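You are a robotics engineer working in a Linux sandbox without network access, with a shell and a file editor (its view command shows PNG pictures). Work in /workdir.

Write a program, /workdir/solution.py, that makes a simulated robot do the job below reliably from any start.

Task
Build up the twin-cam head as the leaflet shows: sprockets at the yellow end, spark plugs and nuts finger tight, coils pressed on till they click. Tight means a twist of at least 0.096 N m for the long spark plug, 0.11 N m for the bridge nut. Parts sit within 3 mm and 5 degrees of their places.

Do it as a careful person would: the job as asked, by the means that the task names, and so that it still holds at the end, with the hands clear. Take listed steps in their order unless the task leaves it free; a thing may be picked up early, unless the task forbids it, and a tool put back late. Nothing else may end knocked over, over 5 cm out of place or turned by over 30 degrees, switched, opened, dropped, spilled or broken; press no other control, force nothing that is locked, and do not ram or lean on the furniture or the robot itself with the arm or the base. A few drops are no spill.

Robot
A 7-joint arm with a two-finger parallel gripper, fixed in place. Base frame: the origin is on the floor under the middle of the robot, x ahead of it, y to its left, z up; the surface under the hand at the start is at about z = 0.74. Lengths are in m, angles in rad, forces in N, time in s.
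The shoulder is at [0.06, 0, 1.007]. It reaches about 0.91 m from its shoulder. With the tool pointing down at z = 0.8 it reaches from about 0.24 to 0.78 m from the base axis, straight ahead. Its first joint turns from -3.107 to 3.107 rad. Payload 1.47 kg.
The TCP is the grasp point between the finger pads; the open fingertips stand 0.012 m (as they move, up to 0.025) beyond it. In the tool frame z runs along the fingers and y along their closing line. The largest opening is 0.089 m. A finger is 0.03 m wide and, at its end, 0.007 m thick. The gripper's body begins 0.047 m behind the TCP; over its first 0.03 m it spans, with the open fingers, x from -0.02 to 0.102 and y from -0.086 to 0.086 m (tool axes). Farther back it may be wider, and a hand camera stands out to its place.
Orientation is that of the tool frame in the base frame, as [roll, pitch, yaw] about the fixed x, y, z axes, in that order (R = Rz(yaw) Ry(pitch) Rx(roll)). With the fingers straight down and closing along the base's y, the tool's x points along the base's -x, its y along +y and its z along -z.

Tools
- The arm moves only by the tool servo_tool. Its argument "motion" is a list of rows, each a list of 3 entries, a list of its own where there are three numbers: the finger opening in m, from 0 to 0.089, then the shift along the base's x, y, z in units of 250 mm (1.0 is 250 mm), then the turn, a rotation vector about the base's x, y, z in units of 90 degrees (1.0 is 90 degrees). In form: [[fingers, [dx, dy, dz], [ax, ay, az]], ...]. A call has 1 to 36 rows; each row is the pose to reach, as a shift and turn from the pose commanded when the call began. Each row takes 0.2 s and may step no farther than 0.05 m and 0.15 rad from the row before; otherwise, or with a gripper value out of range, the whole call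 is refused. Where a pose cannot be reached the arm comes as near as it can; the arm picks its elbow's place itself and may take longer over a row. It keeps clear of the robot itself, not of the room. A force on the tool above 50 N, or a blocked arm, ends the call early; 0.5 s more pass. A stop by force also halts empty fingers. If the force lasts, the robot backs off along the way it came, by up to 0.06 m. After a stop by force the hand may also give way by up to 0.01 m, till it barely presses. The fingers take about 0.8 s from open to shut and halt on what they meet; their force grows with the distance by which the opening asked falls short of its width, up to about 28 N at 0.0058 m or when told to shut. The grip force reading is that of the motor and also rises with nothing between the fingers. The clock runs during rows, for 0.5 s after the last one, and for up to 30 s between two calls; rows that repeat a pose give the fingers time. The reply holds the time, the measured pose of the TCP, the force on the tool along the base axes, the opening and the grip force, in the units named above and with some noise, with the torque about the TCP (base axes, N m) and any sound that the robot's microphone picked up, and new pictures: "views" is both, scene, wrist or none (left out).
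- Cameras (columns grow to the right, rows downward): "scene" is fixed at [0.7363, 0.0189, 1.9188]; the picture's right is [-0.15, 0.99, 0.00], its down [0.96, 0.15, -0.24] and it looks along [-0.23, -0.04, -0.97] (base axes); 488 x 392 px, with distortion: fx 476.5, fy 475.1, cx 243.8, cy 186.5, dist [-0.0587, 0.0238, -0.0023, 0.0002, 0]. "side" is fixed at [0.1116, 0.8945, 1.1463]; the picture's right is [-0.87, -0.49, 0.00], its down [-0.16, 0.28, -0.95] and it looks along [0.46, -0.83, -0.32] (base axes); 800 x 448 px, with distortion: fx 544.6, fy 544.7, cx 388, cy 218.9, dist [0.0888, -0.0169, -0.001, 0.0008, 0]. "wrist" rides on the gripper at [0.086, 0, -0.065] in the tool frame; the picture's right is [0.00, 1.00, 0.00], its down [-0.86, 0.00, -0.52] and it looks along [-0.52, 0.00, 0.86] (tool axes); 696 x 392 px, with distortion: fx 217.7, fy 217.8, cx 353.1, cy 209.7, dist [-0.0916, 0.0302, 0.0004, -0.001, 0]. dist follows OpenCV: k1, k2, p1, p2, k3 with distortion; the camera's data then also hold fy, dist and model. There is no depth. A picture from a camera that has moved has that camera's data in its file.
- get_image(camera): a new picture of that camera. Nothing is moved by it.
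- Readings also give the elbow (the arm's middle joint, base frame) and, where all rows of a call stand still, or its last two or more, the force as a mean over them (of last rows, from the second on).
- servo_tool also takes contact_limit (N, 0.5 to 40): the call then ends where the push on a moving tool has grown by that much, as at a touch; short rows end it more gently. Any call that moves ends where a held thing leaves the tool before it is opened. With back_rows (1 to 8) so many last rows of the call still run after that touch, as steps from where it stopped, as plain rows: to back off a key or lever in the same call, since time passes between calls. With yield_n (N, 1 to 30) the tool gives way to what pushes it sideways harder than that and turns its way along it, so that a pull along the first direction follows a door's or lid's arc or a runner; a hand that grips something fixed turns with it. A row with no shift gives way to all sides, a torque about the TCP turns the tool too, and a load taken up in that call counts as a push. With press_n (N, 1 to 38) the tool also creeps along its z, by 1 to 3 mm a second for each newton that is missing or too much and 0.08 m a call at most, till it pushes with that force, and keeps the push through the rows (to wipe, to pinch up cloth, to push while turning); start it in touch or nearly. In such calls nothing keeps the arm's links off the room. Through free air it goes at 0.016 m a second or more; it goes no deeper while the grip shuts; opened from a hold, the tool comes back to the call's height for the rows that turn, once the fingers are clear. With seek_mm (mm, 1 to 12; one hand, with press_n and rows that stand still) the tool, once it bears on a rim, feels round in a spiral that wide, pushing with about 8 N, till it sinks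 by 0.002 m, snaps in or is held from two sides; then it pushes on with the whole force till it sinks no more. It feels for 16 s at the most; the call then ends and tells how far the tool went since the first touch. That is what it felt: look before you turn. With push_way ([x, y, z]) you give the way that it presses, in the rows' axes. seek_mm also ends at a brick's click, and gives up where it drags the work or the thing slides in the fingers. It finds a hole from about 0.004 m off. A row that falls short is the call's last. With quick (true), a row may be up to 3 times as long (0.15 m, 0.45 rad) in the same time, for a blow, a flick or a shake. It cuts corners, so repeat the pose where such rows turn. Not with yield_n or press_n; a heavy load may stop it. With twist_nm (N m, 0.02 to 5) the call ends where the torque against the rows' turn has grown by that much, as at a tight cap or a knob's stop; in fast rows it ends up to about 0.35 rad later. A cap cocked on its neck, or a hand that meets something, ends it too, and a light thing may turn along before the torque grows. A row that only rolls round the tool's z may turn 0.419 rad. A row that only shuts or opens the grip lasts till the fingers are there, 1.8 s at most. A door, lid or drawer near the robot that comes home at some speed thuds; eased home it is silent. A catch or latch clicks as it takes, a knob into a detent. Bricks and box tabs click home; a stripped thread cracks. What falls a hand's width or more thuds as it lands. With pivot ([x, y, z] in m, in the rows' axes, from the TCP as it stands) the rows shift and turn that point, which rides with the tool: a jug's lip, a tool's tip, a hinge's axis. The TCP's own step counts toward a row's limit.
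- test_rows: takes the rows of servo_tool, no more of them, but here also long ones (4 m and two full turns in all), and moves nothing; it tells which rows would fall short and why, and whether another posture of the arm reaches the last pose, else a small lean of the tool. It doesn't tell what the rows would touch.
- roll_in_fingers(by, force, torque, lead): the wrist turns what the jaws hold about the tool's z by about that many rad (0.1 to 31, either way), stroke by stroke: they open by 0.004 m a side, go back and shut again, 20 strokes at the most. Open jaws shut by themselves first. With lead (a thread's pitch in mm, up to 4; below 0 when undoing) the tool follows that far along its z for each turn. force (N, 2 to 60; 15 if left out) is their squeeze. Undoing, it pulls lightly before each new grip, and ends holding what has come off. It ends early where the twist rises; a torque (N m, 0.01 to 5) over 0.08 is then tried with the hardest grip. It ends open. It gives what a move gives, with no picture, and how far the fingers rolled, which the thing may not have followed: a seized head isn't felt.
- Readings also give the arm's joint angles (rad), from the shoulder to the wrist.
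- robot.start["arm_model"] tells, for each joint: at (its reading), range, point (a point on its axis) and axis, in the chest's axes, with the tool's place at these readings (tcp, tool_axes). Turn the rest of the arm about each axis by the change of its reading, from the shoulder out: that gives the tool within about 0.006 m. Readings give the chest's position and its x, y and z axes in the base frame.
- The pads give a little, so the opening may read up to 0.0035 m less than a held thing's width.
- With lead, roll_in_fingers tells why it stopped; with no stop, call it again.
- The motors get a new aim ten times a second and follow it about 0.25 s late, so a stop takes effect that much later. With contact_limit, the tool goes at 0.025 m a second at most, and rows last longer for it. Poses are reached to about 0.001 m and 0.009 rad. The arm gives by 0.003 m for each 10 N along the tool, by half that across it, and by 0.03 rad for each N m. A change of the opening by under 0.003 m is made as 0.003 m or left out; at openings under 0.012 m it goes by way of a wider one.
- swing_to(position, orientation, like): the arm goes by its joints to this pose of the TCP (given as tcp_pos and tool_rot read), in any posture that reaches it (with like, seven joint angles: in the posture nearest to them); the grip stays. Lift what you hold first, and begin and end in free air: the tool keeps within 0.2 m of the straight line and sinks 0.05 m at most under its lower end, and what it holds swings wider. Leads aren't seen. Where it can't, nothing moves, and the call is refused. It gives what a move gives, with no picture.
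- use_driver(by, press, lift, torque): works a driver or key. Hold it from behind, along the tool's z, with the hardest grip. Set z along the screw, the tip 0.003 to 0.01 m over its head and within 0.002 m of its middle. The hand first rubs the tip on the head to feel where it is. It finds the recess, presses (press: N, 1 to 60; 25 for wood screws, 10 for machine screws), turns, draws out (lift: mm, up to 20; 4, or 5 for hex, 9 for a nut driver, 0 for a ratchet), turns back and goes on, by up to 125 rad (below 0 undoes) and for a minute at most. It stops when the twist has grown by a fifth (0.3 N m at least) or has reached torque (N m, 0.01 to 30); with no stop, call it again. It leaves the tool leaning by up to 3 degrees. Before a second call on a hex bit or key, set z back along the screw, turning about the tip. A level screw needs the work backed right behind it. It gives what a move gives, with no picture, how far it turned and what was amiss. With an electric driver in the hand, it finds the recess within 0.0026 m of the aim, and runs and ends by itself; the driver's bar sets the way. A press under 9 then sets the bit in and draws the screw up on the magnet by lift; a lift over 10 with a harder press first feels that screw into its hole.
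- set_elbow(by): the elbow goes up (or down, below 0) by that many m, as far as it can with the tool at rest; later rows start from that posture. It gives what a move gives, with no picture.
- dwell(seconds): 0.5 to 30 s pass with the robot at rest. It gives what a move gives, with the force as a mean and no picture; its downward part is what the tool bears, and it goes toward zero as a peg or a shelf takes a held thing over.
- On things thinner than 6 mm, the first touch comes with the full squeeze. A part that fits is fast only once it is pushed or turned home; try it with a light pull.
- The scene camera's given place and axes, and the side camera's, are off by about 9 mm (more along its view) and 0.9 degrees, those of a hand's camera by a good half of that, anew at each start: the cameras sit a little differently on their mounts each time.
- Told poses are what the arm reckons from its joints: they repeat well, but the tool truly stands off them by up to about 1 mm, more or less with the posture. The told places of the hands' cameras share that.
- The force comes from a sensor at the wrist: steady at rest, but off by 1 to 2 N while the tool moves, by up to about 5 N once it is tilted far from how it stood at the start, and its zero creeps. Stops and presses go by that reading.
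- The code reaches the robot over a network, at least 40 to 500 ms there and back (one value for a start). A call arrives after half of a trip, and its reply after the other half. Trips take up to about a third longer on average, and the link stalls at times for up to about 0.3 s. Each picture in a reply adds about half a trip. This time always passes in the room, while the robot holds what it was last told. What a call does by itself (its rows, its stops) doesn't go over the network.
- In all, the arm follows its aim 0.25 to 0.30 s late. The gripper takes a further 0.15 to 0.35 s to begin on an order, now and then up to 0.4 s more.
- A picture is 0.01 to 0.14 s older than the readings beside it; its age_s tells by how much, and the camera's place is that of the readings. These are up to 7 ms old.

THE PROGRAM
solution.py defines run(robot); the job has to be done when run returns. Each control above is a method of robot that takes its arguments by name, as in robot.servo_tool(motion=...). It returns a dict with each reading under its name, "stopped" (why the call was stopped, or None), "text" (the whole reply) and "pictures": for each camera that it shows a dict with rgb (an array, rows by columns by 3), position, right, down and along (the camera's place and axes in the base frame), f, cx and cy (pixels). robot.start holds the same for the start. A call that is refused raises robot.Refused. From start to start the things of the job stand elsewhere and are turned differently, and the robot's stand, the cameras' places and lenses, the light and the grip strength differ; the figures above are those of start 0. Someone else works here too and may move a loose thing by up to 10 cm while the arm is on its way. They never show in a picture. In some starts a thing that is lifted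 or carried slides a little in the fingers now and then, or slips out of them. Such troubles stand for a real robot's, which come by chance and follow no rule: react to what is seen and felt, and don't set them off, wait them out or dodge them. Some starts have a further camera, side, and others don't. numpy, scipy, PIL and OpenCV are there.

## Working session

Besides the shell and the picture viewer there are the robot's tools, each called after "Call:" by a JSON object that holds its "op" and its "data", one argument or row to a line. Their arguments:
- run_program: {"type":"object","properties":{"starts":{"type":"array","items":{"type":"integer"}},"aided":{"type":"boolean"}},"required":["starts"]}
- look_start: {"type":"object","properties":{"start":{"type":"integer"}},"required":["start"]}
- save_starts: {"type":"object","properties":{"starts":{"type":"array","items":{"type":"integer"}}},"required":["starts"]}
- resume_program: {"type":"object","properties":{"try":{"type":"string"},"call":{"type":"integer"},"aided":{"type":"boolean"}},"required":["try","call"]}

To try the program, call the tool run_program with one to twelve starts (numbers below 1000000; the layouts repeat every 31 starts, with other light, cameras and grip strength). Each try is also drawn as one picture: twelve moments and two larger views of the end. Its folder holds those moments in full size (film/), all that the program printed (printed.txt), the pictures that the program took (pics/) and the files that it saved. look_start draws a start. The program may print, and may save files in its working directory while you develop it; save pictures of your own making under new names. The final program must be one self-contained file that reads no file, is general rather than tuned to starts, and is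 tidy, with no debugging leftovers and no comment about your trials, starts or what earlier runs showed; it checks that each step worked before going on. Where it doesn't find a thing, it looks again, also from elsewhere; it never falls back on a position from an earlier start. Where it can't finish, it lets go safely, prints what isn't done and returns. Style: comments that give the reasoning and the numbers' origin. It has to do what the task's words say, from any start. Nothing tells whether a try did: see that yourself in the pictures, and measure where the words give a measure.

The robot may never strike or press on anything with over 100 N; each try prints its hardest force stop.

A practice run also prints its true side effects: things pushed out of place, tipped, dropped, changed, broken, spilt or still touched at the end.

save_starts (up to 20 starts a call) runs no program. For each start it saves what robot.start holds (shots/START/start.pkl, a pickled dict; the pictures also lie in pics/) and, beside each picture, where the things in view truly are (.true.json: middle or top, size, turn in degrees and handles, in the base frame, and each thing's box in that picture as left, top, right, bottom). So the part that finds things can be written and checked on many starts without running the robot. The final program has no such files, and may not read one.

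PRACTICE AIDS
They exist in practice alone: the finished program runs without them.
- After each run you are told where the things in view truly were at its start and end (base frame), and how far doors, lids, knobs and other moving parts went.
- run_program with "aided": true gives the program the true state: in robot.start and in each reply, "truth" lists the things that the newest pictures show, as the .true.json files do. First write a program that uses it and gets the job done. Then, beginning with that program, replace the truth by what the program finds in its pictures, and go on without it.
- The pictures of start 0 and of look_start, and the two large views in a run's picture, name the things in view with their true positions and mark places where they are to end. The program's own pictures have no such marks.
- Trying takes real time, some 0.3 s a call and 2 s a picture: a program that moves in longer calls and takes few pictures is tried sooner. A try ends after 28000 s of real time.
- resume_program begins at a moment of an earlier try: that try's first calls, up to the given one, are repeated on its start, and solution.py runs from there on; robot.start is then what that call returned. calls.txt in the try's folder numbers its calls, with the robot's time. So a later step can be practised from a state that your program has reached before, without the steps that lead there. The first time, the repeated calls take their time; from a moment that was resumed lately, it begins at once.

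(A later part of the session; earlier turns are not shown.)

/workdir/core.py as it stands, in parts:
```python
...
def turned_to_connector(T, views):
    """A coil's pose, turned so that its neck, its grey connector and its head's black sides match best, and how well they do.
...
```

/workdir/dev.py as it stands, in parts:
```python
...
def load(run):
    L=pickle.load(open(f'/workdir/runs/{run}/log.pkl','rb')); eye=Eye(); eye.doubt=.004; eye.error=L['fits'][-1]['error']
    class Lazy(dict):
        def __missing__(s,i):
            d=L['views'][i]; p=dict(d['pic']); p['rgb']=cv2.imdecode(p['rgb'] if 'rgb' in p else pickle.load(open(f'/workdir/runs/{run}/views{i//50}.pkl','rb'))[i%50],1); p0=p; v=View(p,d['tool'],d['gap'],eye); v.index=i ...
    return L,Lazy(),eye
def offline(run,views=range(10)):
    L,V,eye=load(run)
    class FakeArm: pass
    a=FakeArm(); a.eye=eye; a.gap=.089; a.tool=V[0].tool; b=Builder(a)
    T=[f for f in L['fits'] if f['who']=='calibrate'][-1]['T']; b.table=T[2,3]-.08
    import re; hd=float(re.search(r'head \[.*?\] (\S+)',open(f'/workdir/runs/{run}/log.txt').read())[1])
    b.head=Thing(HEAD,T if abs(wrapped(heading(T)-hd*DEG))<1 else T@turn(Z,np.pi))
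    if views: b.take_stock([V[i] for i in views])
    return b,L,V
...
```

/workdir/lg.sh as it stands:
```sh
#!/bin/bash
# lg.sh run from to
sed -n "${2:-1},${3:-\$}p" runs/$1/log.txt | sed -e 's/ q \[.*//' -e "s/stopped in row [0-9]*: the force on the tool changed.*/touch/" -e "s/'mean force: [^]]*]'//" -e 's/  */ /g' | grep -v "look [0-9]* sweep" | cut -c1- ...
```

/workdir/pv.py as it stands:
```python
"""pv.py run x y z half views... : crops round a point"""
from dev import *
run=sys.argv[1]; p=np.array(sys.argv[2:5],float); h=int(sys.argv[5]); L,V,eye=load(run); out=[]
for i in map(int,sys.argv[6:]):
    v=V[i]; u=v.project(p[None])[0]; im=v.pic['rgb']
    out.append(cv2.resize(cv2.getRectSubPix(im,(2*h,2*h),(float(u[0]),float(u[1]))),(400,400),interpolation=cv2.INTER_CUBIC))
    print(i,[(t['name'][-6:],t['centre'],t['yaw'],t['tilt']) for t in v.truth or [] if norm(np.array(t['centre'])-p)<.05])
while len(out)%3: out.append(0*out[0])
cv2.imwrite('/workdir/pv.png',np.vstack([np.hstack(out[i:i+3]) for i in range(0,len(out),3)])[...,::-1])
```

```bash
cd /workdir && pkill -f d29.py; sed -i "s/re.search(r'head /re.search(r'table \\\\S+ head /" dev.py && grep -n "re.search" dev.py | cut -c1-150; R=($(ls runs | grep -E '^0(2[4-7]|3[0135-6])_')); export OMP_NUM_THREADS=1 OPENBLAS_NUM_THREADS=1; n=${#R[@]}; (python3 d29.py ${R[@]:0:n/2} > d29a.txt 2>&1 &) ; timeout 570 python3 d29.py ${R[@]:n/2} > d29b.txt 2>&1; sort -k2,2n d29a.txt d29b.txt | cut -c4- | sed 's/_start//;s/coil//' | paste - - 
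```

```text
66:    import re; hd=float(re.search(r'table \S+ head \[.*?\] (\S+)',open(f'/workdir/runs/{run}/log.txt').read())[1])
31 0 23  LL d7 2.17/0.00 riv 2.17	62 0 24  LL d7 2.26/0.00 riv 2.15
93 0 24  LL d7 2.18/0.00 riv 2.16	1 1 24  LS d8 2.12/0.00 riv 1.59
32 1 24  LS d7 2.13/0.00 riv 1.41	63 1 24  LS d7 2.16/0.00 riv 1.47
94 1 24  LS d7 1.98/0.00 riv 1.44	33 2 24  LL d7 2.33/0.00 riv 1.61
64 2 24  LL d7 2.32/0.00 riv 1.50	95 2 24  LL d7 2.32/0.00 riv 1.43
34 3 24  LL d6 2.40/0.00 riv 1.57	96 3 24  LL d7 2.37/0.00 riv 1.61
35 4 24  LL d7 2.40/0.00 riv 1.86	97 4 24  LL d7 2.43/0.00 riv 1.98
36 5 22  LL d7 2.38/0.00 riv 1.80	67 5 24  LL d7 2.24/0.00 riv 1.55
98 5 24  LL d7 2.35/0.00 riv 1.67	37 6 23  LL d7 2.45/0.00 riv 2.03
68 6 24  LL d7 2.46/0.00 riv 2.06	38 7 24  LL d7 2.20/0.00 riv 0.52
69 7 24  LL d7 2.27/0.00 riv 0.40	69 7 24  LL d7 2.27/0.00 riv 0.52
39 8 24  LL d7 2.31/0.00 riv 1.66	39 8 24  LL d7 2.30/0.00 riv 1.62
70 8 24  LL d7 2.30/0.00 riv 1.73	40 9 24  LL d7 2.34/0.00 riv 1.71
71 9 24  LL d7 2.26/0.00 riv 1.68	41 10 24  LL d6 2.43/0.00 riv 2.08
41 10 24  LL d6 2.43/0.00 riv 2.09	72 10 24  LL d6 2.38/0.00 riv 2.03
11 11 24  LL d6 2.19/0.00 riv 1.08	42 11 24  LL d8 2.45/0.00 riv 1.49
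42 11 24  LL d8 2.38/0.00 riv 1.37	73 11 24  LL d7 2.22/0.00 riv 1.01
73 11 24  LL d7 2.22/0.00 riv 1.03	43 12 24  LL d7 2.37/0.00 riv 2.07
74 12 24  LL d7 2.36/0.00 riv 1.88	13 13 24  LL d8 2.39/0.00 riv 2.01
44 13 24  LL d7 2.36/0.00 riv 1.92	75 13 24  LL d5 2.42/0.00 riv 2.01
14 14 24  LL d7 2.29/0.00 riv 1.99	45 14 24  LL d7 2.30/0.00 riv 1.97
45 14 24  LL d7 2.27/0.00 riv 1.97	76 14 24  LL d7 2.18/0.00 riv 1.83
15 15 24  LL d6 2.37/0.00 riv 1.75	77 15 24  LL d6 2.36/0.00 riv 1.60
16 16 24  LL d6 2.34/0.00 riv 1.57	47 16 24  LL d7 2.23/0.00 riv 1.43
78 16 24  LL d7 2.32/0.00 riv 1.52	17 17 24  LL d7 2.40/0.00 riv 1.59
17 17 24  LL d7 2.34/0.00 riv 1.53	48 17 24  LL d8 2.43/0.00 riv 1.58
79 17 24  LL d7 2.37/0.00 riv 1.68	18 18 24  LL d8 2.03/0.00 riv 1.64
18 18 24  LL d8 2.02/0.00 riv 1.63	18 18 24  LL d7 2.06/0.00 riv 1.68
49 18 24  LL d7 1.91/0.00 riv 1.47	80 18 24  LL d8 1.98/0.00 riv 1.69
19 19 24  LL d7 2.33/0.00 riv 1.76	50 19 24  LL d7 2.27/0.00 riv 1.74
81 19 24  LL d7 2.30/0.00 riv 1.75	20 20 24  LL d7 2.31/0.00 riv 1.76
20 20 24  LL d7 2.29/0.00 riv 1.73	51 20 24  LL d8 2.33/0.00 riv 1.85
82 20 24  LL d7 2.31/0.00 riv 1.76	
```

```bash
cd /workdir && cat > d31.py <<'E'
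from dev import *
import core,builtins
res=[]
def mx(*a,**k):
    if getattr(k.get('key'),'__name__','')=='score':
        Ts=list(a[0]); sc=[k['key'](T) for T in Ts]; res.append((round(float(builtins.max(sc[:36])),2),round(float(builtins.max(sc[36:] or [0])),2))); return Ts[np.argmax(sc)]
    return builtins.max(*a,**k)
core.max=mx
for run in sys.argv[1:]:
    L,V,eye=load(run); res.clear()
    for f in L['fits']:
        if f['kind'] in('COIL','F_COIL') and f['who']=='take' and len(f['views'])>1:
            turned_to_connector(f['T'],[V[i] for i in f['views'][:-1]])
    print(run,res,flush=True)
E
export OMP_NUM_THREADS=1 OPENBLAS_NUM_THREADS=1; R=($(ls runs | grep -E '^03[1356]_')); n=${#R[@]}; (python3 d31.py ${R[@]:0:n/2} > d29a.txt 2>&1 &) ; timeout 570 python3 d31.py ${R[@]:n/2} > d29b.txt 2>&1; sleep 5; cat d29a.txt d29b.txt; python3 mock.py 017_start1 | tail -2
```

```text
031_start39 [(0.91, -0.81), (0.85, -0.71), (0.79, -0.77), (0.75, -0.79)]
031_start41 [(0.67, -0.78), (0.85, -0.78)]
031_start45 [(0.97, -0.28), (0.88, -0.77), (0.61, -0.79), (0.71, -0.73)]
031_start48 [(0.87, -0.66), (0.87, -0.79), (0.78, -0.72), (0.87, -0.79)]
031_start50 [(0.78, -0.77), (0.71, -0.79), (0.85, -0.78)]
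031_start62 [(0.65, -0.79), (1.03, -0.55), (0.87, -0.77)]
031_start63 [(0.81, -0.56)]
031_start64 [(0.87, -0.21), (0.85, 0.11), (0.86, -0.8)]
033_start67 [(0.98, -0.79), (0.92, -0.76), (0.88, 0.18), (0.84, -0.76)]
033_start68 [(0.86, -0.43), (0.9, -0.8)]
033_start69 []
033_start70 [(0.94, -0.79), (0.84, -0.73), (0.84, -0.73), (0.86, -0.78)]
033_start71 [(0.86, -0.76), (0.85, -0.44), (0.79, -0.64), (0.77, -0.72), (0.77, -0.78), (0.86, -0.76)]
033_start72 [(0.74, -0.79), (0.89, -0.77)]
033_start73 []
033_start74 [(0.86, -0.77), (0.86, 0.0), (0.74, -0.72)]
035_start69 [(1.04, -0.77), (0.96, -0.77), (0.93, -0.78), (0.95, -0.79)]
035_start73 [(0.97, -0.84), (0.86, -0.72), (0.82, -0.16), (0.73, -0.58), (0.82, -0.6), (0.78, -0.73)]
035_start75 [(0.97, -0.77), (0.95, -0.75), (0.73, -0.61), (0.84, -0.78)]
035_start76 [(0.95, -0.33), (0.86, -0.78), (0.57, -0.76), (0.72, -0.73)]
035_start77 [(0.95, -0.76), (0.81, -0.77)]
035_start78 [(0.81, -0.73), (0.83, -0.74), (0.81, -0.78), (0.93, -0.79)]
035_start79 [(0.79, -0.7), (0.89, -0.8), (0.76, -0.75), (0.88, -0.78)]
035_start80 [(0.89, -0.52), (0.87, -0.55), (0.65, -0.77), (0.82, -0.8)]
036_start81 [(0.79, -0.78), (0.69, -0.75), (0.86, -0.78)]
036_start82 [(0.81, -0.79), (0.79, -0.3), (0.95, -0.78)]
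036_start93 [(0.73, -0.77), (1.04, -0.57), (0.92, -0.77), (0.91, -0.76)]
036_start94 [(-0.8, 0.76)]
036_start95 [(0.95, -0.23), (0.89, 0.19), (0.79, -0.79)]
036_start96 [(0.88, -0.28), (0.75, -0.68), (0.87, -0.78)]
036_start97 [(0.76, -0.64), (0.76, -0.79), (0.91, -0.64), (0.86, -0.76)]
036_start98 [(1.0, -0.77), (0.9, -0.77), (0.86, 0.12), (0.88, -0.76)]
Not done: coil, coil, levelling the cam lobes
sim 1264 real 31
```

```bash
cd /workdir && grep -n "turned_to" mock.py; sed -i 's/core.turned_to_connector=lambda T,v:T\b/core.turned_to_connector=lambda T,v:(T,0)/' mock.py; python3 mock.py 017_start1 | tail -4
```

```text
37:core.turned_to_sprocket=core.turned_to_connector=core.turned_to_shim=lambda T,v:T
too many values to unpack (expected 2)
Not done: coil, coil, levelling the cam lobes
sim 1264 real 32
```

```bash
cd /workdir && sed -i '37s/.*/core.turned_to_sprocket=core.turned_to_shim=lambda T,v:T; core.turned_to_connector=lambda T,v:(T,0)/' mock.py; python3 mock.py 017_start1 | tail -2; cat solution.py; cp -r src src_037
```

```text
The head is built up.
sim 1518 real 37
import sys; sys.path.insert(0,'/workdir')
import dev
def run(robot): dev.main(robot)
```

Call:
{"op": "run_program", "data": {
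  "starts": [94,99,100,101,102,103,104,105],
  "aided": true
}}

```text
start 94: the program ran to its end; ended at 2875 s after 1029 calls; force stops 0; side effects: none; picture: runs/037_start94/film.png
truly, at the start (base frame, m): bucket tappet middle [0.371, 0.338, 0.753], turned -77.0 degrees; bucket tappet middle [0.709, 0.154, 0.753], turned -45.0 degrees; bucket tappet middle [0.698, 0.011, 0.753], turned -105.0 degrees; bucket tappet middle [0.467, 0.156, 0.753], turned -4.0 degrees; bucket tappet middle [0.329, 0.176, 0.753], turned -127.0 degrees; bucket tappet middle [0.717, 0.424, 0.753], turned 92.0 degrees; bucket tappet middle [0.347, 0.425, 0.753], turned -121.0 degrees; bucket tappet middle [0.633, 0.48, 0.753], turned 103.0 degrees; inlet camshaft middle [0.503, -0.357, 0.783], turned -89.0 degrees; exhaust camshaft middle [0.676, -0.405, 0.768], turned 140.0 degrees; cam bridge middle [0.388, 0.045, 0.752], turned -168.0 degrees; cam bridge middle [0.434, 0.265, 0.752], turned -83.0 degrees; long spark plug middle [0.376, -0.191, 0.788], turned -86.0 degrees; long spark plug middle [0.379, -0.251, 0.788], turned -86.0 degrees; pencil coil middle [0.377, -0.318, 0.799], turned -86.0 degrees; pencil coil middle [0.325, -0.395, 0.754], turned 58.0 degrees
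truly, at the end (base frame, m): bucket tappet middle [0.475, 0.058, 0.819], turned 163.0 degrees; bucket tappet middle [0.565, -0.022, 0.819], turned -76.0 degrees; bucket tappet middle [0.565, 0.022, 0.819], turned -122.0 degrees; bucket tappet middle [0.475, 0.022, 0.819], turned -110.0 degrees; bucket tappet middle [0.475, -0.022, 0.819], turned -157.0 degrees; bucket tappet middle [0.475, -0.058, 0.819], turned 124.0 degrees; bucket tappet middle [0.565, 0.058, 0.819], turned -105.0 degrees; bucket tappet middle [0.565, -0.059, 0.819], turned -18.0 degrees; inlet camshaft middle [0.475, -0.018, 0.847], turned -90.0 degrees; exhaust camshaft middle [0.565, -0.01, 0.847], turned -90.0 degrees; cam bridge middle [0.521, -0.093, 0.86], turned 90.0 degrees; cam bridge middle [0.52, 0.092, 0.86], turned -90.0 degrees; long spark plug middle [0.52, 0.04, 0.848], turned -51.0 degrees; long spark plug middle [0.52, -0.04, 0.848], turned -36.0 degrees; pencil coil middle [0.514, 0.04, 0.894], turned -90.0 degrees; pencil coil middle [0.514, -0.04, 0.894], turned -90.0 degrees
tappet: it slipped out of the fingers
nut: it slipped out of the fingers
coil: it slipped out of the fingers
The head is built up.

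start 99: the program ran to its end; ended at 2325 s after 876 calls; force stops 0; side effects: none; picture: runs/037_start99/film.png
truly, at the start (base frame, m): bucket tappet middle [0.485, 0.215, 0.753], turned -28.0 degrees; bucket tappet middle [0.541, 0.289, 0.753], turned -132.0 degrees; bucket tappet middle [0.494, 0.385, 0.753], turned 163.0 degrees; bucket tappet middle [0.704, -0.009, 0.753], turned 68.0 degrees; bucket tappet middle [0.444, 0.318, 0.753], turned 99.0 degrees; bucket tappet middle [0.618, 0.426, 0.753], turned 152.0 degrees; bucket tappet middle [0.417, -0.116, 0.753], turned -8.0 degrees; bucket tappet middle [0.839, 0.164, 0.753], turned -7.0 degrees; inlet camshaft middle [0.59, -0.361, 0.783], turned -87.0 degrees; exhaust camshaft middle [0.679, -0.348, 0.783], turned -87.0 degrees; cam bridge middle [0.457, 0.057, 0.752], turned 180.0 degrees; cam bridge middle [0.394, 0.018, 0.752], turned 11.0 degrees; long spark plug middle [0.48, -0.314, 0.788], turned -118.0 degrees; long spark plug middle [0.452, -0.367, 0.788], turned -118.0 degrees; pencil coil middle [0.335, -0.429, 0.752], turned 155.0 degrees; pencil coil middle [0.439, -0.597, 0.754], turned -11.0 degrees
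truly, at the end (base frame, m): bucket tappet middle [0.525, -0.123, 0.819], turned -58.0 degrees; bucket tappet middle [0.525, -0.042, 0.819], turned 133.0 degrees; bucket tappet middle [0.615, -0.042, 0.819], turned -167.0 degrees; bucket tappet middle [0.615, -0.078, 0.819], turned 23.0 degrees; bucket tappet middle [0.615, -0.122, 0.819], turned 54.0 degrees; bucket tappet middle [0.525, -0.158, 0.819], turned 18.0 degrees; bucket tappet middle [0.525, -0.078, 0.819], turned -7.0 degrees; bucket tappet middle [0.615, -0.158, 0.819], turned -97.0 degrees; inlet camshaft middle [0.525, -0.119, 0.847], turned -90.0 degrees; exhaust camshaft middle [0.615, -0.11, 0.847], turned -90.0 degrees; cam bridge middle [0.571, -0.009, 0.86], turned 90.0 degrees; cam bridge middle [0.57, -0.193, 0.86], turned 90.0 degrees; long spark plug middle [0.57, -0.06, 0.848], turned -81.0 degrees; long spark plug middle [0.57, -0.14, 0.848], turned -83.0 degrees; pencil coil middle [0.564, -0.06, 0.894], turned -90.0 degrees; pencil coil middle [0.563, -0.14, 0.894], turned -90.0 degrees
tappet: the tappet is not where it was expected
The head is built up.

start 100: the program ran to its end; ended at 2293 s after 930 calls; force stops 0; side effects: none; picture: runs/037_start100/film.png
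truly, at the start (base frame, m): bucket tappet middle [0.592, 0.486, 0.753], turned -49.0 degrees; bucket tappet middle [0.39, 0.488, 0.753], turned 33.0 degrees; bucket tappet middle [0.561, -0.016, 0.753], turned -137.0 degrees; bucket tappet middle [0.685, 0.323, 0.753], turned -106.0 degrees; bucket tappet middle [0.548, 0.081, 0.753], turned 148.0 degrees; bucket tappet middle [0.602, 0.409, 0.753], turned -20.0 degrees; bucket tappet middle [0.311, 0.572, 0.753], turned -104.0 degrees; bucket tappet middle [0.55, 0.175, 0.753], turned 144.0 degrees; inlet camshaft middle [0.447, -0.284, 0.783], turned -80.0 degrees; exhaust camshaft middle [0.608, -0.324, 0.768], turned 129.0 degrees; cam bridge middle [0.272, 0.094, 0.752], turned 163.0 degrees; cam bridge middle [0.294, 0.239, 0.752], turned -98.0 degrees; long spark plug middle [0.297, -0.119, 0.788], turned -93.0 degrees; long spark plug middle [0.294, -0.179, 0.788], turned -92.0 degrees; pencil coil middle [0.238, -0.266, 0.76], turned 14.0 degrees; pencil coil middle [0.325, -0.335, 0.756], turned -39.0 degrees
truly, at the end (base frame, m): bucket tappet middle [0.465, -0.008, 0.819], turned -170.0 degrees; bucket tappet middle [0.375, 0.108, 0.819], turned 78.0 degrees; bucket tappet middle [0.465, 0.072, 0.819], turned -124.0 degrees; bucket tappet middle [0.375, -0.009, 0.819], turned -103.0 degrees; bucket tappet middle [0.375, 0.072, 0.819], turned 146.0 degrees; bucket tappet middle [0.465, 0.028, 0.819], turned -50.0 degrees; bucket tappet middle [0.465, 0.108, 0.819], turned -90.0 degrees; bucket tappet middle [0.375, 0.028, 0.819], turned 144.0 degrees; inlet camshaft middle [0.375, 0.032, 0.847], turned -90.0 degrees; exhaust camshaft middle [0.465, 0.04, 0.847], turned -90.0 degrees; cam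 bridge middle [0.42, 0.142, 0.86], turned 90.0 degrees; cam bridge middle [0.419, -0.042, 0.86], turned -90.0 degrees; long spark plug middle [0.42, 0.09, 0.848], turned -41.0 degrees; long spark plug middle [0.42, 0.01, 0.848], turned -56.0 degrees; pencil coil middle [0.413, 0.01, 0.894], turned -92.0 degrees; pencil coil middle [0.414, 0.09, 0.894], turned -90.0 degrees
The head is built up.

start 101: the program ran to its end; ended at 2413 s after 830 calls; force stops 0; side effects: none; picture: runs/037_start101/film.png
truly, at the start (base frame, m): bucket tappet middle [0.332, 0.285, 0.753], turned 82.0 degrees; bucket tappet middle [0.799, 0.258, 0.753], turned -15.0 degrees; bucket tappet middle [0.682, 0.492, 0.753], turned -171.0 degrees; bucket tappet middle [0.443, 0.434, 0.753], turned -88.0 degrees; bucket tappet middle [0.439, 0.383, 0.753], turned 35.0 degrees; bucket tappet middle [0.372, 0.036, 0.753], turned -78.0 degrees; bucket tappet middle [0.719, 0.125, 0.753], turned -126.0 degrees; bucket tappet middle [0.404, 0.129, 0.753], turned -68.0 degrees; inlet camshaft middle [0.599, -0.338, 0.783], turned -90.0 degrees; exhaust camshaft middle [0.794, -0.384, 0.768], turned -49.0 degrees; cam bridge middle [0.441, 0.215, 0.752], turned -89.0 degrees; cam bridge middle [0.469, 0.293, 0.752], turned -92.0 degrees; long spark plug middle [0.396, -0.156, 0.788], turned -76.0 degrees; long spark plug middle [0.41, -0.214, 0.788], turned -76.0 degrees; pencil coil middle [0.389, -0.302, 0.762], turned 140.0 degrees; pencil coil middle [0.509, -0.494, 0.754], turned 161.0 degrees
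truly, at the end (base frame, m): bucket tappet middle [0.615, -0.022, 0.819], turned 36.0 degrees; bucket tappet middle [0.525, -0.058, 0.819], turned 46.0 degrees; bucket tappet middle [0.615, -0.058, 0.819], turned 71.0 degrees; bucket tappet middle [0.615, 0.057, 0.819], turned -58.0 degrees; bucket tappet middle [0.525, 0.058, 0.819], turned -85.0 degrees; bucket tappet middle [0.525, 0.022, 0.819], turned -79.0 degrees; bucket tappet middle [0.615, 0.022, 0.819], turned 173.0 degrees; bucket tappet middle [0.525, -0.022, 0.819], turned -82.0 degrees; inlet camshaft middle [0.525, -0.018, 0.847], turned -90.0 degrees; exhaust camshaft middle [0.615, -0.01, 0.847], turned -90.0 degrees; cam bridge middle [0.57, 0.092, 0.86], turned -90.0 degrees; cam bridge middle [0.571, -0.092, 0.86], turned -90.0 degrees; long spark plug middle [0.57, 0.04, 0.848], turned -40.0 degrees; long spark plug middle [0.57, -0.04, 0.848], turned -41.0 degrees; pencil coil middle [0.389, -0.302, 0.762], turned 140.0 degrees; pencil coil middle [0.509, -0.494, 0.754], turned 161.0 degrees
nut: the thread does not come tight
nut: the thread does not come tight
nut: the thread does not come tight
nut: the thread does not come tight
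nut: the thread does not come tight
nut: the thread does not come tight
nut: the thread does not come tight
nut: the thread does not come tight
nut: the thread does not come tight
nut: the thread does not come tight
nut: the thread does not come tight
nut: the thread does not come tight
nut: the thread does not come tight
nut: the thread does not come tight
nut: the thread does not come tight
nut: the thread does not come tight
nut: the thread does not come tight
nut: the thread does not come tight
nut: the thread does not come tight
nut: the thread does not come tight
giving up on the nut
Not done: nut, coil, coil, levelling the cam lobes

start 102: the program ran to its end; ended at 2233 s after 930 calls; force stops 0; side effects: none; picture: runs/037_start102/film.png
truly, at the start (base frame, m): bucket tappet middle [0.714, 0.449, 0.753], turned -73.0 degrees; bucket tappet middle [0.615, 0.437, 0.753], turned 147.0 degrees; bucket tappet middle [0.406, 0.233, 0.753], turned 55.0 degrees; bucket tappet middle [0.417, 0.4, 0.753], turned 25.0 degrees; bucket tappet middle [0.72, 0.312, 0.753], turned -109.0 degrees; bucket tappet middle [0.681, 0.102, 0.753], turned -95.0 degrees; bucket tappet middle [0.372, 0.135, 0.753], turned -17.0 degrees; bucket tappet middle [0.634, 0.018, 0.753], turned 169.0 degrees; inlet camshaft middle [0.56, -0.402, 0.783], turned -93.0 degrees; exhaust camshaft middle [0.651, -0.399, 0.783], turned -93.0 degrees; cam bridge middle [0.473, 0.204, 0.752], turned -13.0 degrees; cam bridge middle [0.338, 0.297, 0.752], turned -174.0 degrees; long spark plug middle [0.352, -0.128, 0.788], turned -85.0 degrees; long spark plug middle [0.358, -0.188, 0.788], turned -85.0 degrees; pencil coil middle [0.317, -0.252, 0.756], turned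 159.0 degrees; pencil coil middle [0.364, -0.379, 0.761], turned -85.0 degrees
truly, at the end (base frame, m): bucket tappet middle [0.565, -0.109, 0.819], turned -174.0 degrees; bucket tappet middle [0.565, 0.008, 0.819], turned 176.0 degrees; bucket tappet middle [0.565, -0.072, 0.819], turned 25.0 degrees; bucket tappet middle [0.475, 0.007, 0.819], turned -95.0 degrees; bucket tappet middle [0.475, -0.108, 0.819], turned 109.0 degrees; bucket tappet middle [0.565, -0.029, 0.819], turned -125.0 degrees; bucket tappet middle [0.475, -0.072, 0.819], turned -48.0 degrees; bucket tappet middle [0.475, -0.029, 0.819], turned 170.0 degrees; inlet camshaft middle [0.475, -0.068, 0.847], turned -90.0 degrees; exhaust camshaft middle [0.565, -0.06, 0.847], turned -90.0 degrees; cam bridge middle [0.52, 0.041, 0.86], turned -90.0 degrees; cam bridge middle [0.519, -0.142, 0.86], turned 90.0 degrees; long spark plug middle [0.52, -0.01, 0.848], turned -48.0 degrees; long spark plug middle [0.52, -0.09, 0.848], turned -66.0 degrees; pencil coil middle [0.513, -0.09, 0.894], turned -90.0 degrees; pencil coil middle [0.513, -0.01, 0.894], turned -90.0 degrees
The head is built up.

start 103: the program ran to its end; ended at 1930 s after 822 calls; force stops 0; side effects: none; picture: runs/037_start103/film.png
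truly, at the start (base frame, m): bucket tappet middle [0.748, 0.182, 0.753], turned -52.0 degrees; bucket tappet middle [0.853, 0.079, 0.753], turned 153.0 degrees; bucket tappet middle [0.572, 0.322, 0.753], turned 107.0 degrees; bucket tappet middle [0.491, -0.012, 0.753], turned 164.0 degrees; bucket tappet middle [0.518, 0.304, 0.753], turned 159.0 degrees; bucket tappet middle [0.461, 0.338, 0.753], turned -84.0 degrees; bucket tappet middle [0.702, -0.121, 0.753], turned -97.0 degrees; bucket tappet middle [0.446, 0.174, 0.753], turned -160.0 degrees; inlet camshaft middle [0.6, -0.452, 0.783], turned -92.0 degrees; exhaust camshaft middle [0.69, -0.447, 0.783], turned -92.0 degrees; cam bridge middle [0.416, -0.083, 0.752], turned 3.0 degrees; cam bridge middle [0.473, 0.05, 0.752], turned -85.0 degrees; long spark plug middle [0.438, -0.365, 0.788], turned -105.0 degrees; long spark plug middle [0.423, -0.423, 0.788], turned -105.0 degrees; pencil coil middle [0.458, -0.519, 0.759], turned -15.0 degrees; pencil coil middle [0.395, -0.622, 0.76], turned -105.0 degrees
truly, at the end (base frame, m): bucket tappet middle [0.615, -0.259, 0.819], turned -146.0 degrees; bucket tappet middle [0.525, -0.259, 0.819], turned 46.0 degrees; bucket tappet middle [0.525, -0.142, 0.819], turned 3.0 degrees; bucket tappet middle [0.525, -0.179, 0.819], turned 150.0 degrees; bucket tappet middle [0.615, -0.223, 0.819], turned 129.0 degrees; bucket tappet middle [0.615, -0.143, 0.819], turned -54.0 degrees; bucket tappet middle [0.615, -0.178, 0.819], turned -128.0 degrees; bucket tappet middle [0.525, -0.222, 0.819], turned 125.0 degrees; inlet camshaft middle [0.525, -0.218, 0.847], turned -90.0 degrees; exhaust camshaft middle [0.615, -0.21, 0.847], turned -90.0 degrees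; cam bridge middle [0.571, -0.109, 0.86], turned 90.0 degrees; cam bridge middle [0.571, -0.293, 0.86], turned -90.0 degrees; long spark plug middle [0.57, -0.16, 0.848], turned -69.0 degrees; long spark plug middle [0.57, -0.24, 0.848], turned -83.0 degrees; pencil coil middle [0.563, -0.16, 0.894], turned -90.0 degrees; pencil coil middle [0.563, -0.24, 0.894], turned -90.0 degrees
The head is built up.

start 104: the program ran to its end; ended at 1449 s after 656 calls; force stops 0; side effects: none; picture: runs/037_start104/film.png
truly, at the start (base frame, m): bucket tappet middle [0.387, 0.416, 0.753], turned -146.0 degrees; bucket tappet middle [0.531, 0.478, 0.753], turned -105.0 degrees; bucket tappet middle [0.441, 0.387, 0.753], turned 115.0 degrees; bucket tappet middle [0.648, 0.105, 0.753], turned -98.0 degrees; bucket tappet middle [0.688, -0.017, 0.753], turned -131.0 degrees; bucket tappet middle [0.417, 0.322, 0.753], turned -29.0 degrees; bucket tappet middle [0.403, 0.081, 0.753], turned -129.0 degrees; bucket tappet middle [0.708, 0.272, 0.753], turned 136.0 degrees; inlet camshaft middle [0.538, -0.338, 0.783], turned -77.0 degrees; exhaust camshaft middle [0.691, -0.361, 0.768], turned -60.0 degrees; cam bridge middle [0.383, 0.178, 0.752], turned -74.0 degrees; cam bridge middle [0.432, 0.257, 0.752], turned -90.0 degrees; long spark plug middle [0.364, -0.088, 0.788], turned -84.0 degrees; long spark plug middle [0.37, -0.148, 0.788], turned -84.0 degrees; pencil coil middle [0.306, -0.228, 0.759], turned -180.0 degrees; pencil coil middle [0.351, -0.475, 0.754], turned -175.0 degrees
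truly, at the end (base frame, m): bucket tappet middle [0.387, 0.416, 0.753], turned -146.0 degrees; bucket tappet middle [0.531, 0.478, 0.753], turned -105.0 degrees; bucket tappet middle [0.441, 0.387, 0.753], turned 115.0 degrees; bucket tappet middle [0.648, 0.105, 0.753], turned -98.0 degrees; bucket tappet middle [0.688, -0.017, 0.753], turned -131.0 degrees; bucket tappet middle [0.417, 0.322, 0.753], turned -29.0 degrees; bucket tappet middle [0.403, 0.081, 0.753], turned -129.0 degrees; bucket tappet middle [0.708, 0.272, 0.753], turned 136.0 degrees; inlet camshaft middle [0.538, -0.338, 0.783], turned -77.0 degrees; exhaust camshaft middle [0.691, -0.361, 0.768], turned -60.0 degrees; cam bridge middle [0.383, 0.178, 0.752], turned -74.0 degrees; cam bridge middle [0.432, 0.257, 0.752], turned -90.0 degrees; long spark plug middle [0.52, 0.04, 0.848], turned -48.0 degrees; long spark plug middle [0.532, -0.122, 0.748], turned -85.0 degrees; pencil coil middle [0.306, -0.228, 0.759], turned -180.0 degrees; pencil coil middle [0.351, -0.475, 0.754], turned -175.0 degrees
spark plug: it slipped out of the fingers
spark plug: there is no way to take the spark plug
spark plug: there is no way to take the spark plug
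spark plug: there is no way to take the spark plug
spark plug: there is no way to take the spark plug
spark plug: there is no way to take the spark plug
spark plug: there is no way to take the spark plug
spark plug: there is no way to take the spark plug
spark plug: there is no way to take the spark plug
spark plug: there is no way to take the spark plug
no spark plug is to be seen
Not done: spark plug, tappet, tappet, tappet, tappet, tappet, tappet, tappet, tappet, inlet camshaft, exhaust camshaft, bridge, bridge, nut, nut, nut, nut, coil, coil, levelling the cam lobes

start 105: the program ran to its end; ended at 2685 s after 1159 calls; force stops 0; side effects: none; picture: runs/037_start105/film.png
truly, at the start (base frame, m): bucket tappet middle [0.724, 0.371, 0.753], turned -86.0 degrees; bucket tappet middle [0.545, 0.054, 0.753], turned -103.0 degrees; bucket tappet middle [0.316, 0.239, 0.753], turned 59.0 degrees; bucket tappet middle [0.645, -0.061, 0.753], turned -38.0 degrees; bucket tappet middle [0.435, 0.24, 0.753], turned -177.0 degrees; bucket tappet middle [0.745, 0.169, 0.753], turned -156.0 degrees; bucket tappet middle [0.78, 0.252, 0.753], turned 56.0 degrees; bucket tappet middle [0.639, -0.117, 0.753], turned -96.0 degrees; inlet camshaft middle [0.507, -0.358, 0.783], turned -100.0 degrees; exhaust camshaft middle [0.597, -0.366, 0.783], turned -100.0 degrees; cam bridge middle [0.287, -0.008, 0.752], turned 15.0 degrees; cam bridge middle [0.411, 0.129, 0.752], turned -156.0 degrees; long spark plug middle [0.311, -0.335, 0.788], turned -73.0 degrees; long spark plug middle [0.328, -0.392, 0.788], turned -73.0 degrees; pencil coil middle [0.265, -0.462, 0.754], turned 159.0 degrees; pencil coil middle [0.406, -0.57, 0.76], turned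 -73.0 degrees
truly, at the end (base frame, m): bucket tappet middle [0.515, -0.158, 0.819], turned 168.0 degrees; bucket tappet middle [0.425, -0.078, 0.819], turned 180.0 degrees; bucket tappet middle [0.515, -0.042, 0.819], turned 89.0 degrees; bucket tappet middle [0.425, -0.122, 0.819], turned 50.0 degrees; bucket tappet middle [0.425, -0.042, 0.819], turned 78.0 degrees; bucket tappet middle [0.515, -0.122, 0.819], turned -169.0 degrees; bucket tappet middle [0.425, -0.158, 0.819], turned -38.0 degrees; bucket tappet middle [0.515, -0.078, 0.819], turned -51.0 degrees; inlet camshaft middle [0.425, -0.118, 0.847], turned -90.0 degrees; exhaust camshaft middle [0.515, -0.11, 0.847], turned -90.0 degrees; cam bridge middle [0.47, -0.192, 0.86], turned 90.0 degrees; cam bridge middle [0.471, -0.009, 0.86], turned -90.0 degrees; long spark plug middle [0.47, -0.06, 0.848], turned -24.0 degrees; long spark plug middle [0.47, -0.14, 0.848], turned -23.0 degrees; pencil coil middle [0.463, -0.14, 0.894], turned -91.0 degrees; pencil coil middle [0.463, -0.06, 0.894], turned -90.0 degrees
spark plug: it slipped out of the fingers
tappet: it slipped out of the fingers
tappet: it slipped out of the fingers
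tappet: it slipped out of the fingers
tappet: it slipped out of the fingers
tappet: it slipped out of the fingers
The head is built up.
```

```bash
cd /workdir; n=$(grep -n "fill 17" runs/037_start101/log.txt | cut -d: -f1); ./lg.sh 037_start101 $n $((n+75)) | cut -c1-190
```

```text
>> fill 17 nut 1534
 look 143 locate 1542 [0.4375 0.4733 0.8286]
 fit 278 locate nut [143] [0.4612 0.5055 0.7476] d [-0.4 -1.3 -0.1] [0. 0. 0.] share 0.79
>> take NUT [0.4612 0.5055 0.7476] z[0. 0. 1.] x[1. 0. 0.] hand[ 0. -0. -1.] twist 7 mounts True 1542
 look 144 take 1546 [0.4616 0.5057 0.8307]
 fit 279 take nut [144] [0.4617 0.5055 0.7476] d [ 0.5 0. -0. ] [0. 0. 0.] share 0.73
 fit 280 take nut [143, 144] [0.4615 0.5052 0.7474] d [ 0.3 -0.3 -0.2] [0. 0. 0.] share 0.72
 shut [0.4616 0.5054 0.7716] gap 0.0148 F [-0.7, 0.0, 0.2] T [-0.02, -0.09, -0.01] []
 look 145 take 1554 [0.4616 0.5052 0.7856]
 look 146 carry 1564 [ 0.6382 -0.0924 0.9221]
 stop feel 1566 [0.639, -0.093, 0.909] F [-0.5, 0.0, 0.9] g 0.0148 touch
 insert [ 0.6383 -0.0926 0.9075] gap 0.0223 F [-0.8, 0.1, 0.2] T [-0.02, -0.09, 0.0] []
 stroke 1577 [0.6428, -0.0895, 0.9081] F [-1.0, 0.3, 0.3] T [-0.06, -0.06, -0.02] g 0.0148 q7 -0.871
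 stroke 1580 [0.6428, -0.0893, 0.9079] F [-0.5, 0.0, 0.3] T [-0.05, -0.1, -0.01] g 0.0148 q7 -0.878
 stroke 1584 [0.643, -0.0892, 0.9079] F [0.4, 1.7, 0.3] T [-0.04, -0.07, -0.02] g 0.0148 q7 -0.867
 stroke 1587 [0.643, -0.0892, 0.907] F [-1.7, 0.5, 0.4] T [-0.07, -0.08, -0.02] g 0.0148 q7 -0.873
 stroke 1591 [0.6428, -0.0894, 0.9071] F [0.0, -0.5, 0.1] T [-0.08, -0.11, -0.02] g 0.0148 q7 -0.874
 stroke 1595 [0.6433, -0.089, 0.9068] F [0.2, 0.2, 0.2] T [-0.06, -0.09, -0.02] g 0.0148 q7 -0.881
 stroke 1598 [0.6432, -0.0891, 0.9068] F [-0.5, 0.0, 0.3] T [-0.07, -0.07, 0.0] g 0.0148 q7 -0.871
 stroke 1602 [0.6432, -0.0891, 0.9067] F [-0.4, 0.1, 0.2] T [-0.06, -0.08, 0.02] g 0.0148 q7 -0.88
 stroke 1606 [0.6432, -0.0893, 0.9064] F [0.5, -0.7, 0.4] T [-0.04, -0.07, -0.02] g 0.0148 q7 -0.867
 stroke 1609 [0.6431, -0.0894, 0.9055] F [0.7, -0.3, 0.2] T [-0.05, -0.11, -0.01] g 0.0148 q7 -0.866
 stroke 1613 [0.6432, -0.0891, 0.9062] F [0.2, 1.4, 0.2] T [-0.01, -0.1, -0.02] g 0.0148 q7 -0.874
 stroke 1616 [0.6432, -0.089, 0.9059] F [0.6, 0.2, 0.2] T [-0.06, -0.11, -0.01] g 0.0148 q7 -0.869
 stroke 1620 [0.6429, -0.0894, 0.9055] F [-0.2, -0.3, 0.2] T [-0.06, -0.08, -0.01] g 0.0148 q7 -0.876
 stroke 1623 [0.6434, -0.089, 0.9055] F [1.1, 1.7, 0.2] T [-0.03, -0.11, -0.02] g 0.0148 q7 -0.871
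 stroke 1627 [0.6429, -0.0894, 0.905] F [-0.4, -0.3, 0.2] T [-0.05, -0.11, -0.01] g 0.0148 q7 -0.881
 stroke 1630 [0.643, -0.0893, 0.9053] F [-0.1, 0.0, 0.3] T [-0.06, -0.11, -0.01] g 0.0148 q7 -0.869
 stroke 1634 [0.6428, -0.0893, 0.9045] F [0.7, -0.7, 0.3] T [-0.06, -0.1, 0.0] g 0.0148 q7 -0.864
 stroke 1637 [0.6431, -0.0892, 0.9048] F [0.3, 1.6, 0.3] T [-0.01, -0.13, -0.01] g 0.0148 q7 -0.874
 stroke 1641 [0.6431, -0.0892, 0.9051] F [0.5, -0.2, 2.3] T [-0.07, -0.08, 0.0] g 0.0148 q7 -0.866
 stroke 1644 [0.6428, -0.0896, 0.9046] F [0.0, -0.6, 0.4] T [-0.05, -0.09, 0.0] g 0.0148 q7 -0.871
 stroke 1648 [0.6432, -0.0893, 0.9043] F [0.0, 0.6, 0.3] T [-0.05, -0.09, 0.02] g 0.0148 q7 -0.869
 stroke 1652 [0.6433, -0.0892, 0.9033] F [1.0, 0.7, 0.4] T [-0.04, -0.11, -0.02] g 0.0148 q7 -0.876
 stroke 1655 [0.6434, -0.0891, 0.9034] F [1.0, 1.3, 0.5] T [-0.05, -0.1, -0.02] g 0.0148 q7 -0.871
 stroke 1658 [0.6433, -0.0892, 0.9036] F [2.5, 0.1, 0.3] T [-0.03, -0.12, 0.01] g 0.0148 q7 -0.878
 stroke 1662 [0.6431, -0.0893, 0.9038] F [-1.1, 0.3, 2.8] T [-0.03, -0.07, 0.01] g 0.0148 q7 -0.873
 stroke 1665 [0.6435, -0.089, 0.9032] F [1.9, 0.9, 0.4] T [-0.02, -0.1, 0.01] g 0.0148 q7 -0.883
 stroke 1669 [0.643, -0.0894, 0.9028] F [-0.4, -0.2, 0.5] T [-0.06, -0.12, 0.0] g 0.0148 q7 -0.878
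 stroke 1672 [0.643, -0.0894, 0.9024] F [-0.1, -0.3, 0.4] T [-0.03, -0.09, -0.01] g 0.0148 q7 -0.869
 stroke 1676 [0.6433, -0.0892, 0.9023] F [0.9, 0.9, 0.4] T [-0.05, -0.12, -0.01] g 0.0148 q7 -0.881
 stroke 1679 [0.6431, -0.0894, 0.902] F [1.0, -0.5, 0.5] T [-0.08, -0.08, 0.0] g 0.0148 q7 -0.867
 stroke 1684 [0.6427, -0.0894, 0.9016] F [-0.5, -0.1, 0.4] T [-0.07, -0.12, -0.01] g 0.0148 q7 -0.881
 stroke 1687 [0.6433, -0.0891, 0.903] F [1.8, 0.9, 0.4] T [-0.04, -0.1, -0.01] g 0.0148 q7 -0.876
 stroke 1690 [0.6387, -0.0921, 0.9021] F [-0.8, 0.3, 0.3] T [-0.05, -0.12, 0.0] g 0.0196 q7 -1.868
 stroke 1698 [0.6384, -0.093, 0.9012] F [-0.6, 0.4, 0.6] T [-0.06, -0.07, 0.0] g 0.0196 q7 -1.873
 stroke 1706 [0.6391, -0.0922, 0.9011] F [-0.7, 0.3, 0.4] T [-0.05, -0.09, 0.0] g 0.0212 q7 -1.869
 stroke 1721 [0.6386, -0.0932, 0.9015] F [-0.6, 0.4, 0.5] T [-0.07, -0.07, 0.01] g 0.0193 q7 -1.855
 stroke 1738 [0.6394, -0.0923, 0.9012] F [-0.6, 0.4, 0.4] T [-0.06, -0.07, 0.01] g 0.02 q7 -1.855
 stroke 1754 [0.6386, -0.0924, 0.9007] F [-0.6, 0.5, 0.3] T [-0.07, -0.07, 0.0] g 0.02 q7 -1.854
 stroke 1770 [0.6388, -0.093, 0.9012] F [-0.6, 0.5, 0.5] T [-0.09, -0.08, 0.0] g 0.02 q7 -1.847
 stroke 1786 [0.6393, -0.0929, 0.9007] F [-0.7, 0.0, 0.0] T [-0.04, -0.09, 0.0] g 0.0196 q7 -1.845
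 stroke 1803 [0.6389, -0.0927, 0.9009] F [-0.7, 0.5, 0.3] T [-0.08, -0.08, 0.01] g 0.0196 q7 -1.85
 stroke 1819 [0.639, -0.0922, 0.9013] F [-0.7, 0.3, 0.4] T [-0.06, -0.1, 0.0] g 0.02 q7 -1.836
 stroke 1835 [0.6389, -0.0931, 0.9013] F [-0.6, 0.5, 0.6] T [-0.08, -0.08, 0.0] g 0.0196 q7 -1.847
 stroke 1852 [0.639, -0.0926, 0.9009] F [-0.7, 0.5, 0.3] T [-0.08, -0.1, 0.0] g 0.02 q7 -1.833
 stroke 1868 [0.6388, -0.0929, 0.9007] F [-0.6, 0.6, 0.4] T [-0.09, -0.08, 0.01] g 0.02 q7 -1.834
 stroke 1884 [0.6388, -0.0921, 0.9002] F [-0.6, 0.6, 0.5] T [-0.1, -0.09, 0.0] g 0.02 q7 -1.834
 stroke 1901 [0.639, -0.0922, 0.9011] F [-0.6, 0.6, 0.5] T [-0.08, -0.08, 0.0] g 0.02 q7 -1.829
 stroke 1917 [0.6391, -0.0921, 0.901] F [-0.6, 0.5, 0.4] T [-0.07, -0.09, 0.01] g 0.02 q7 -1.822
 stroke 1933 [0.6385, -0.0928, 0.9009] F [-0.7, 0.6, 0.6] T [-0.1, -0.11, 0.0] g 0.0196 q7 -1.822
 stroke 1950 [0.6396, -0.0918, 0.9012] F [-0.4, 0.6, 0.5] T [-0.1, -0.05, 0.0] g 0.02 q7 -1.822
 stroke 1966 [0.6389, -0.0923, 0.9006] F [-0.6, 0.5, 0.5] T [-0.08, -0.08, 0.0] g 0.0196 q7 -1.824
 stroke 1982 [0.6391, -0.0922, 0.9007] F [-0.5, 0.6, 0.6] T [-0.09, -0.07, -0.01] g 0.02 q7 -1.824
 stroke 1998 [0.6386, -0.093, 0.9013] F [-0.4, 0.7, 0.7] T [-0.11, -0.05, 0.0] g 0.02 q7 -1.824
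 stroke 2014 [0.6388, -0.0924, 0.9012] F [-0.5, 0.7, 0.4] T [-0.12, -0.07, 0.02] g 0.0196 q7 -1.819
 stroke 2031 [0.6387, -0.0922, 0.9003] F [-0.4, 0.7, 0.5] T [-0.12, -0.06, 0.0] g 0.0196 q7 -1.819
 stroke 2047 [0.6384, -0.0928, 0.9018] F [-0.5, 0.7, 0.4] T [-0.11, -0.07, 0.0] g 0.02 q7 -1.824
 stroke 2063 [0.6388, -0.0919, 0.9011] F [-0.5, 0.5, 0.6] T [-0.09, -0.07, 0.01] g 0.0196 q7 -1.82
 stroke 2080 [0.6382, -0.0931, 0.9011] F [-0.4, 0.7, 0.5] T [-0.12, -0.05, 0.01] g 0.02 q7 -1.822
 stroke 2096 [0.639, -0.0929, 0.9005] F [-0.3, 0.8, 0.5] T [-0.13, -0.05, 0.01] g 0.02 q7 -1.819
 stroke 2112 [0.6385, -0.0923, 0.9006] F [-0.4, 0.6, 0.7] T [-0.1, -0.05, 0.01] g 0.02 q7 -1.813
 stroke 2129 [0.6387, -0.0931, 0.9009] F [-0.2, 0.7, 0.6] T [-0.11, -0.02, 0.02] g 0.02 q7 -1.82
 stroke 2146 [0.6391, -0.0929, 0.9014] F [-0.4, 0.5, 0.3] T [-0.09, -0.04, 0.01] g 0.0196 q7 -1.817
 stroke 2162 [0.6389, -0.0924, 0.9014] F [-0.2, 0.6, 0.6] T [-0.1, -0.01, 0.02] g 0.0196 q7 -1.817
 stroke 2178 [0.6388, -0.0931, 0.9013] F [-0.1, 0.6, 0.6] T [-0.1, -0.02, 0.02] g 0.0196 q7 -1.815
```

```bash
cd /workdir && n=$(grep -n "fill 1 " runs/037_start104/log.txt | cut -d: -f1); ./lg.sh 037_start104 $n | grep -v "^ fit\| look " | head -50 | cut -c1-190; ls runs/037_start101/film
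```

```text
>> fill 1 spark plug 203
>> take PLUG [ 0.3701 -0.1472 0.7893] z[-0. -0. 1.] x[ 1. -0. 0.] hand[ 0. 0. -1.] twist 5 mounts True 207
 shut [ 0.3688 -0.1481 0.8149] gap 0.0105 F [-0.1, 0.1, -0.2] T [-0.01, -0.01, 0.01] []
 stop move 225 [0.4971, -0.1297, 0.9603] F [0.0, 0.2, -0.1] g 0.0 stopped in row 9: the held thing left the tool; the commanded pose is now the measured one ['heard: thud']
!! TROUBLE insert it slipped out of the fingers 225
>> free_hand 225
>> search spark plug F_PLUG [ 0.4969 -0.1296 0.9343] z[ 0.01 -0. 1. ] x[ 0.97 0.25 -0.01] 226
>> examine LYING_PLUG [ 0.5318 -0.122 0.7493] z[0.99 0.11 0. ] x[ 0. 0. -1.] 234
 found F_PLUG [ 0.5337 -0.1208 0.7481] z[ 0.99 0.14 -0.09] x[-0.12 0.22 -0.97] 0.87
>> examine F_PLUG [ 0.5337 -0.1208 0.7481] z[ 0.99 0.14 -0.09] x[-0.12 0.22 -0.97] 250
 found F_PLUG [ 0.5335 -0.1208 0.7483] z[ 0.99 0.14 -0.09] x[-0.14 0.42 -0.9 ] 0.84
!! TROUBLE bring there is no way to take the spark plug 260
>> free_hand 260
>> examine F_PLUG [ 0.5335 -0.1208 0.7483] z[ 0.99 0.14 -0.09] x[-0.14 0.42 -0.9 ] 270
 found F_PLUG [ 0.5336 -0.1207 0.7477] z[ 0.99 0.14 -0.09] x[-0.16 0.59 -0.79] 0.87
!! TROUBLE bring there is no way to take the spark plug 280
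>> free_hand 280
>> examine F_PLUG [ 0.5336 -0.1207 0.7477] z[ 0.99 0.14 -0.09] x[-0.16 0.59 -0.79] 291
 found F_PLUG [ 0.5337 -0.1206 0.7479] z[ 0.99 0.14 -0.1 ] x[-0.17 0.75 -0.63] 0.89
!! TROUBLE bring there is no way to take the spark plug 301
>> free_hand 301
>> search spark plug 301
>> examine PLUG [0.3783 0.1836 0.8253] z[0. 0. 1.] x[1. 0. 0.] 347
!! TROUBLE examine the spark plug is not where it was expected 362
>> examine LYING_PLUG [ 0.6673 -0.3204 0.7733] z[-0.49 0.87 0. ] x[-0. 0. -1.] 371
 found F_PLUG [ 0.6636 -0.3176 0.7716] z[ 0.33 -0.94 0.04] x[ 0.02 -0.04 -1. ] 0.47
>> examine PLUG [0.4068 0.3386 0.7893] z[0. 0. 1.] x[1. 0. 0.] 392
!! TROUBLE examine the spark plug is not where it was expected 408
>> examine PLUG [0.3428 0.1751 0.8133] z[0. 0. 1.] x[1. 0. 0.] 417
!! TROUBLE examine the spark plug is not where it was expected 433
>> examine F_PLUG [0.4152 0.1385 0.7507] z[0.24 0.97 0. ] x[ 0. 0. -1.] 440
!! TROUBLE examine the spark plug is not where it was expected 454
>> examine F_PLUG [0.4753 0.0106 0.8297] z[1. 0. 0.] x[ 0. 0. -1.] 458
!! TROUBLE examine the spark plug is not where it was expected 483
>> examine F_PLUG [ 0.3726 -0.0884 0.7736] z[-0.51 0.86 0. ] x[-0. 0. -1.] 492
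!! TROUBLE examine the spark plug is not where it was expected 508
>> examine PLUG [0.346 0.2682 0.8013] z[0. 0. 1.] x[1. 0. 0.] 554
!! TROUBLE examine the spark plug is not where it was expected 566
>> examine PLUG [0.39 0.3157 0.8013] z[0. 0. 1.] x[1. 0. 0.] 571
!! TROUBLE examine the spark plug is not where it was expected 583
>> examine PLUG [0.7135 0.2792 0.8133] z[0. 0. 1.] x[1. 0. 0.] 592
!! TROUBLE examine the spark plug is not where it was expected 607
>> examine PLUG [0.4185 0.2737 0.8253] z[0. 0. 1.] x[1. 0. 0.] 615
!! TROUBLE examine the spark plug is not where it was expected 630
>> examine PLUG [0.3329 0.1987 0.8253] z[0. 0. 1.] x[1. 0. 0.] 675
!! TROUBLE examine the spark plug is not where it was expected 697
>> examine PLUG [0.4449 0.2292 0.8253] z[0. 0. 1.] x[1. 0. 0.] 703
!! TROUBLE examine the spark plug is not where it was expected 717
>> examine LYING_PLUG [ 0.2774 -0.2883 0.7493] z[ 0.07 -1. 0. ] x[ 0. -0. -1.] 728
!! TROUBLE examine the spark plug is not where it was expected 744
00_0s.png
01_51s.png
02_125s.png
03_204s.png
04_341s.png
05_526s.png
06_847s.png
07_1044s.png
08_1304s.png
09_1609s.png
10_1982s.png
11_2413s.png
```

```bash
cd /workdir && grep "^eye" runs/037_start104/log.txt; n=$(grep -n "fill 1 " runs/037_start104/log.txt | cut -d: -f1); ./lg.sh 037_start104 $n | grep " look " | sed -n 4,12p; python3 pv.py 037_start104 0.533 -0.12 0.76 140 26 27 28 29 30 31 >/dev/null
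```

```text
eye [ 0.0009 -0.0032 -0.0071 -0.0054 -0.0079  0.0045] table 0.7413 head [0.5202 0.     0.8213] -89.96
 look 26 <lambda> 231 [ 0.4579 -0.118 0.9707]
 look 27 search 234 [ 0.4924 -0.1117 0.8991]
 look 28 examine 236 [ 0.5248 -0.0952 0.908 ]
 look 29 examine 239 [ 0.4918 -0.1121 0.9044]
 look 30 examine 244 [ 0.5236 -0.1678 0.86 ]
 look 31 locate 250 [ 0.4945 -0.1108 0.9174]
 look 32 examine 253 [ 0.524 -0.0953 0.9079]
 look 33 examine 255 [ 0.4918 -0.1121 0.905 ]
 look 34 examine 260 [ 0.5229 -0.1681 0.8593]
```

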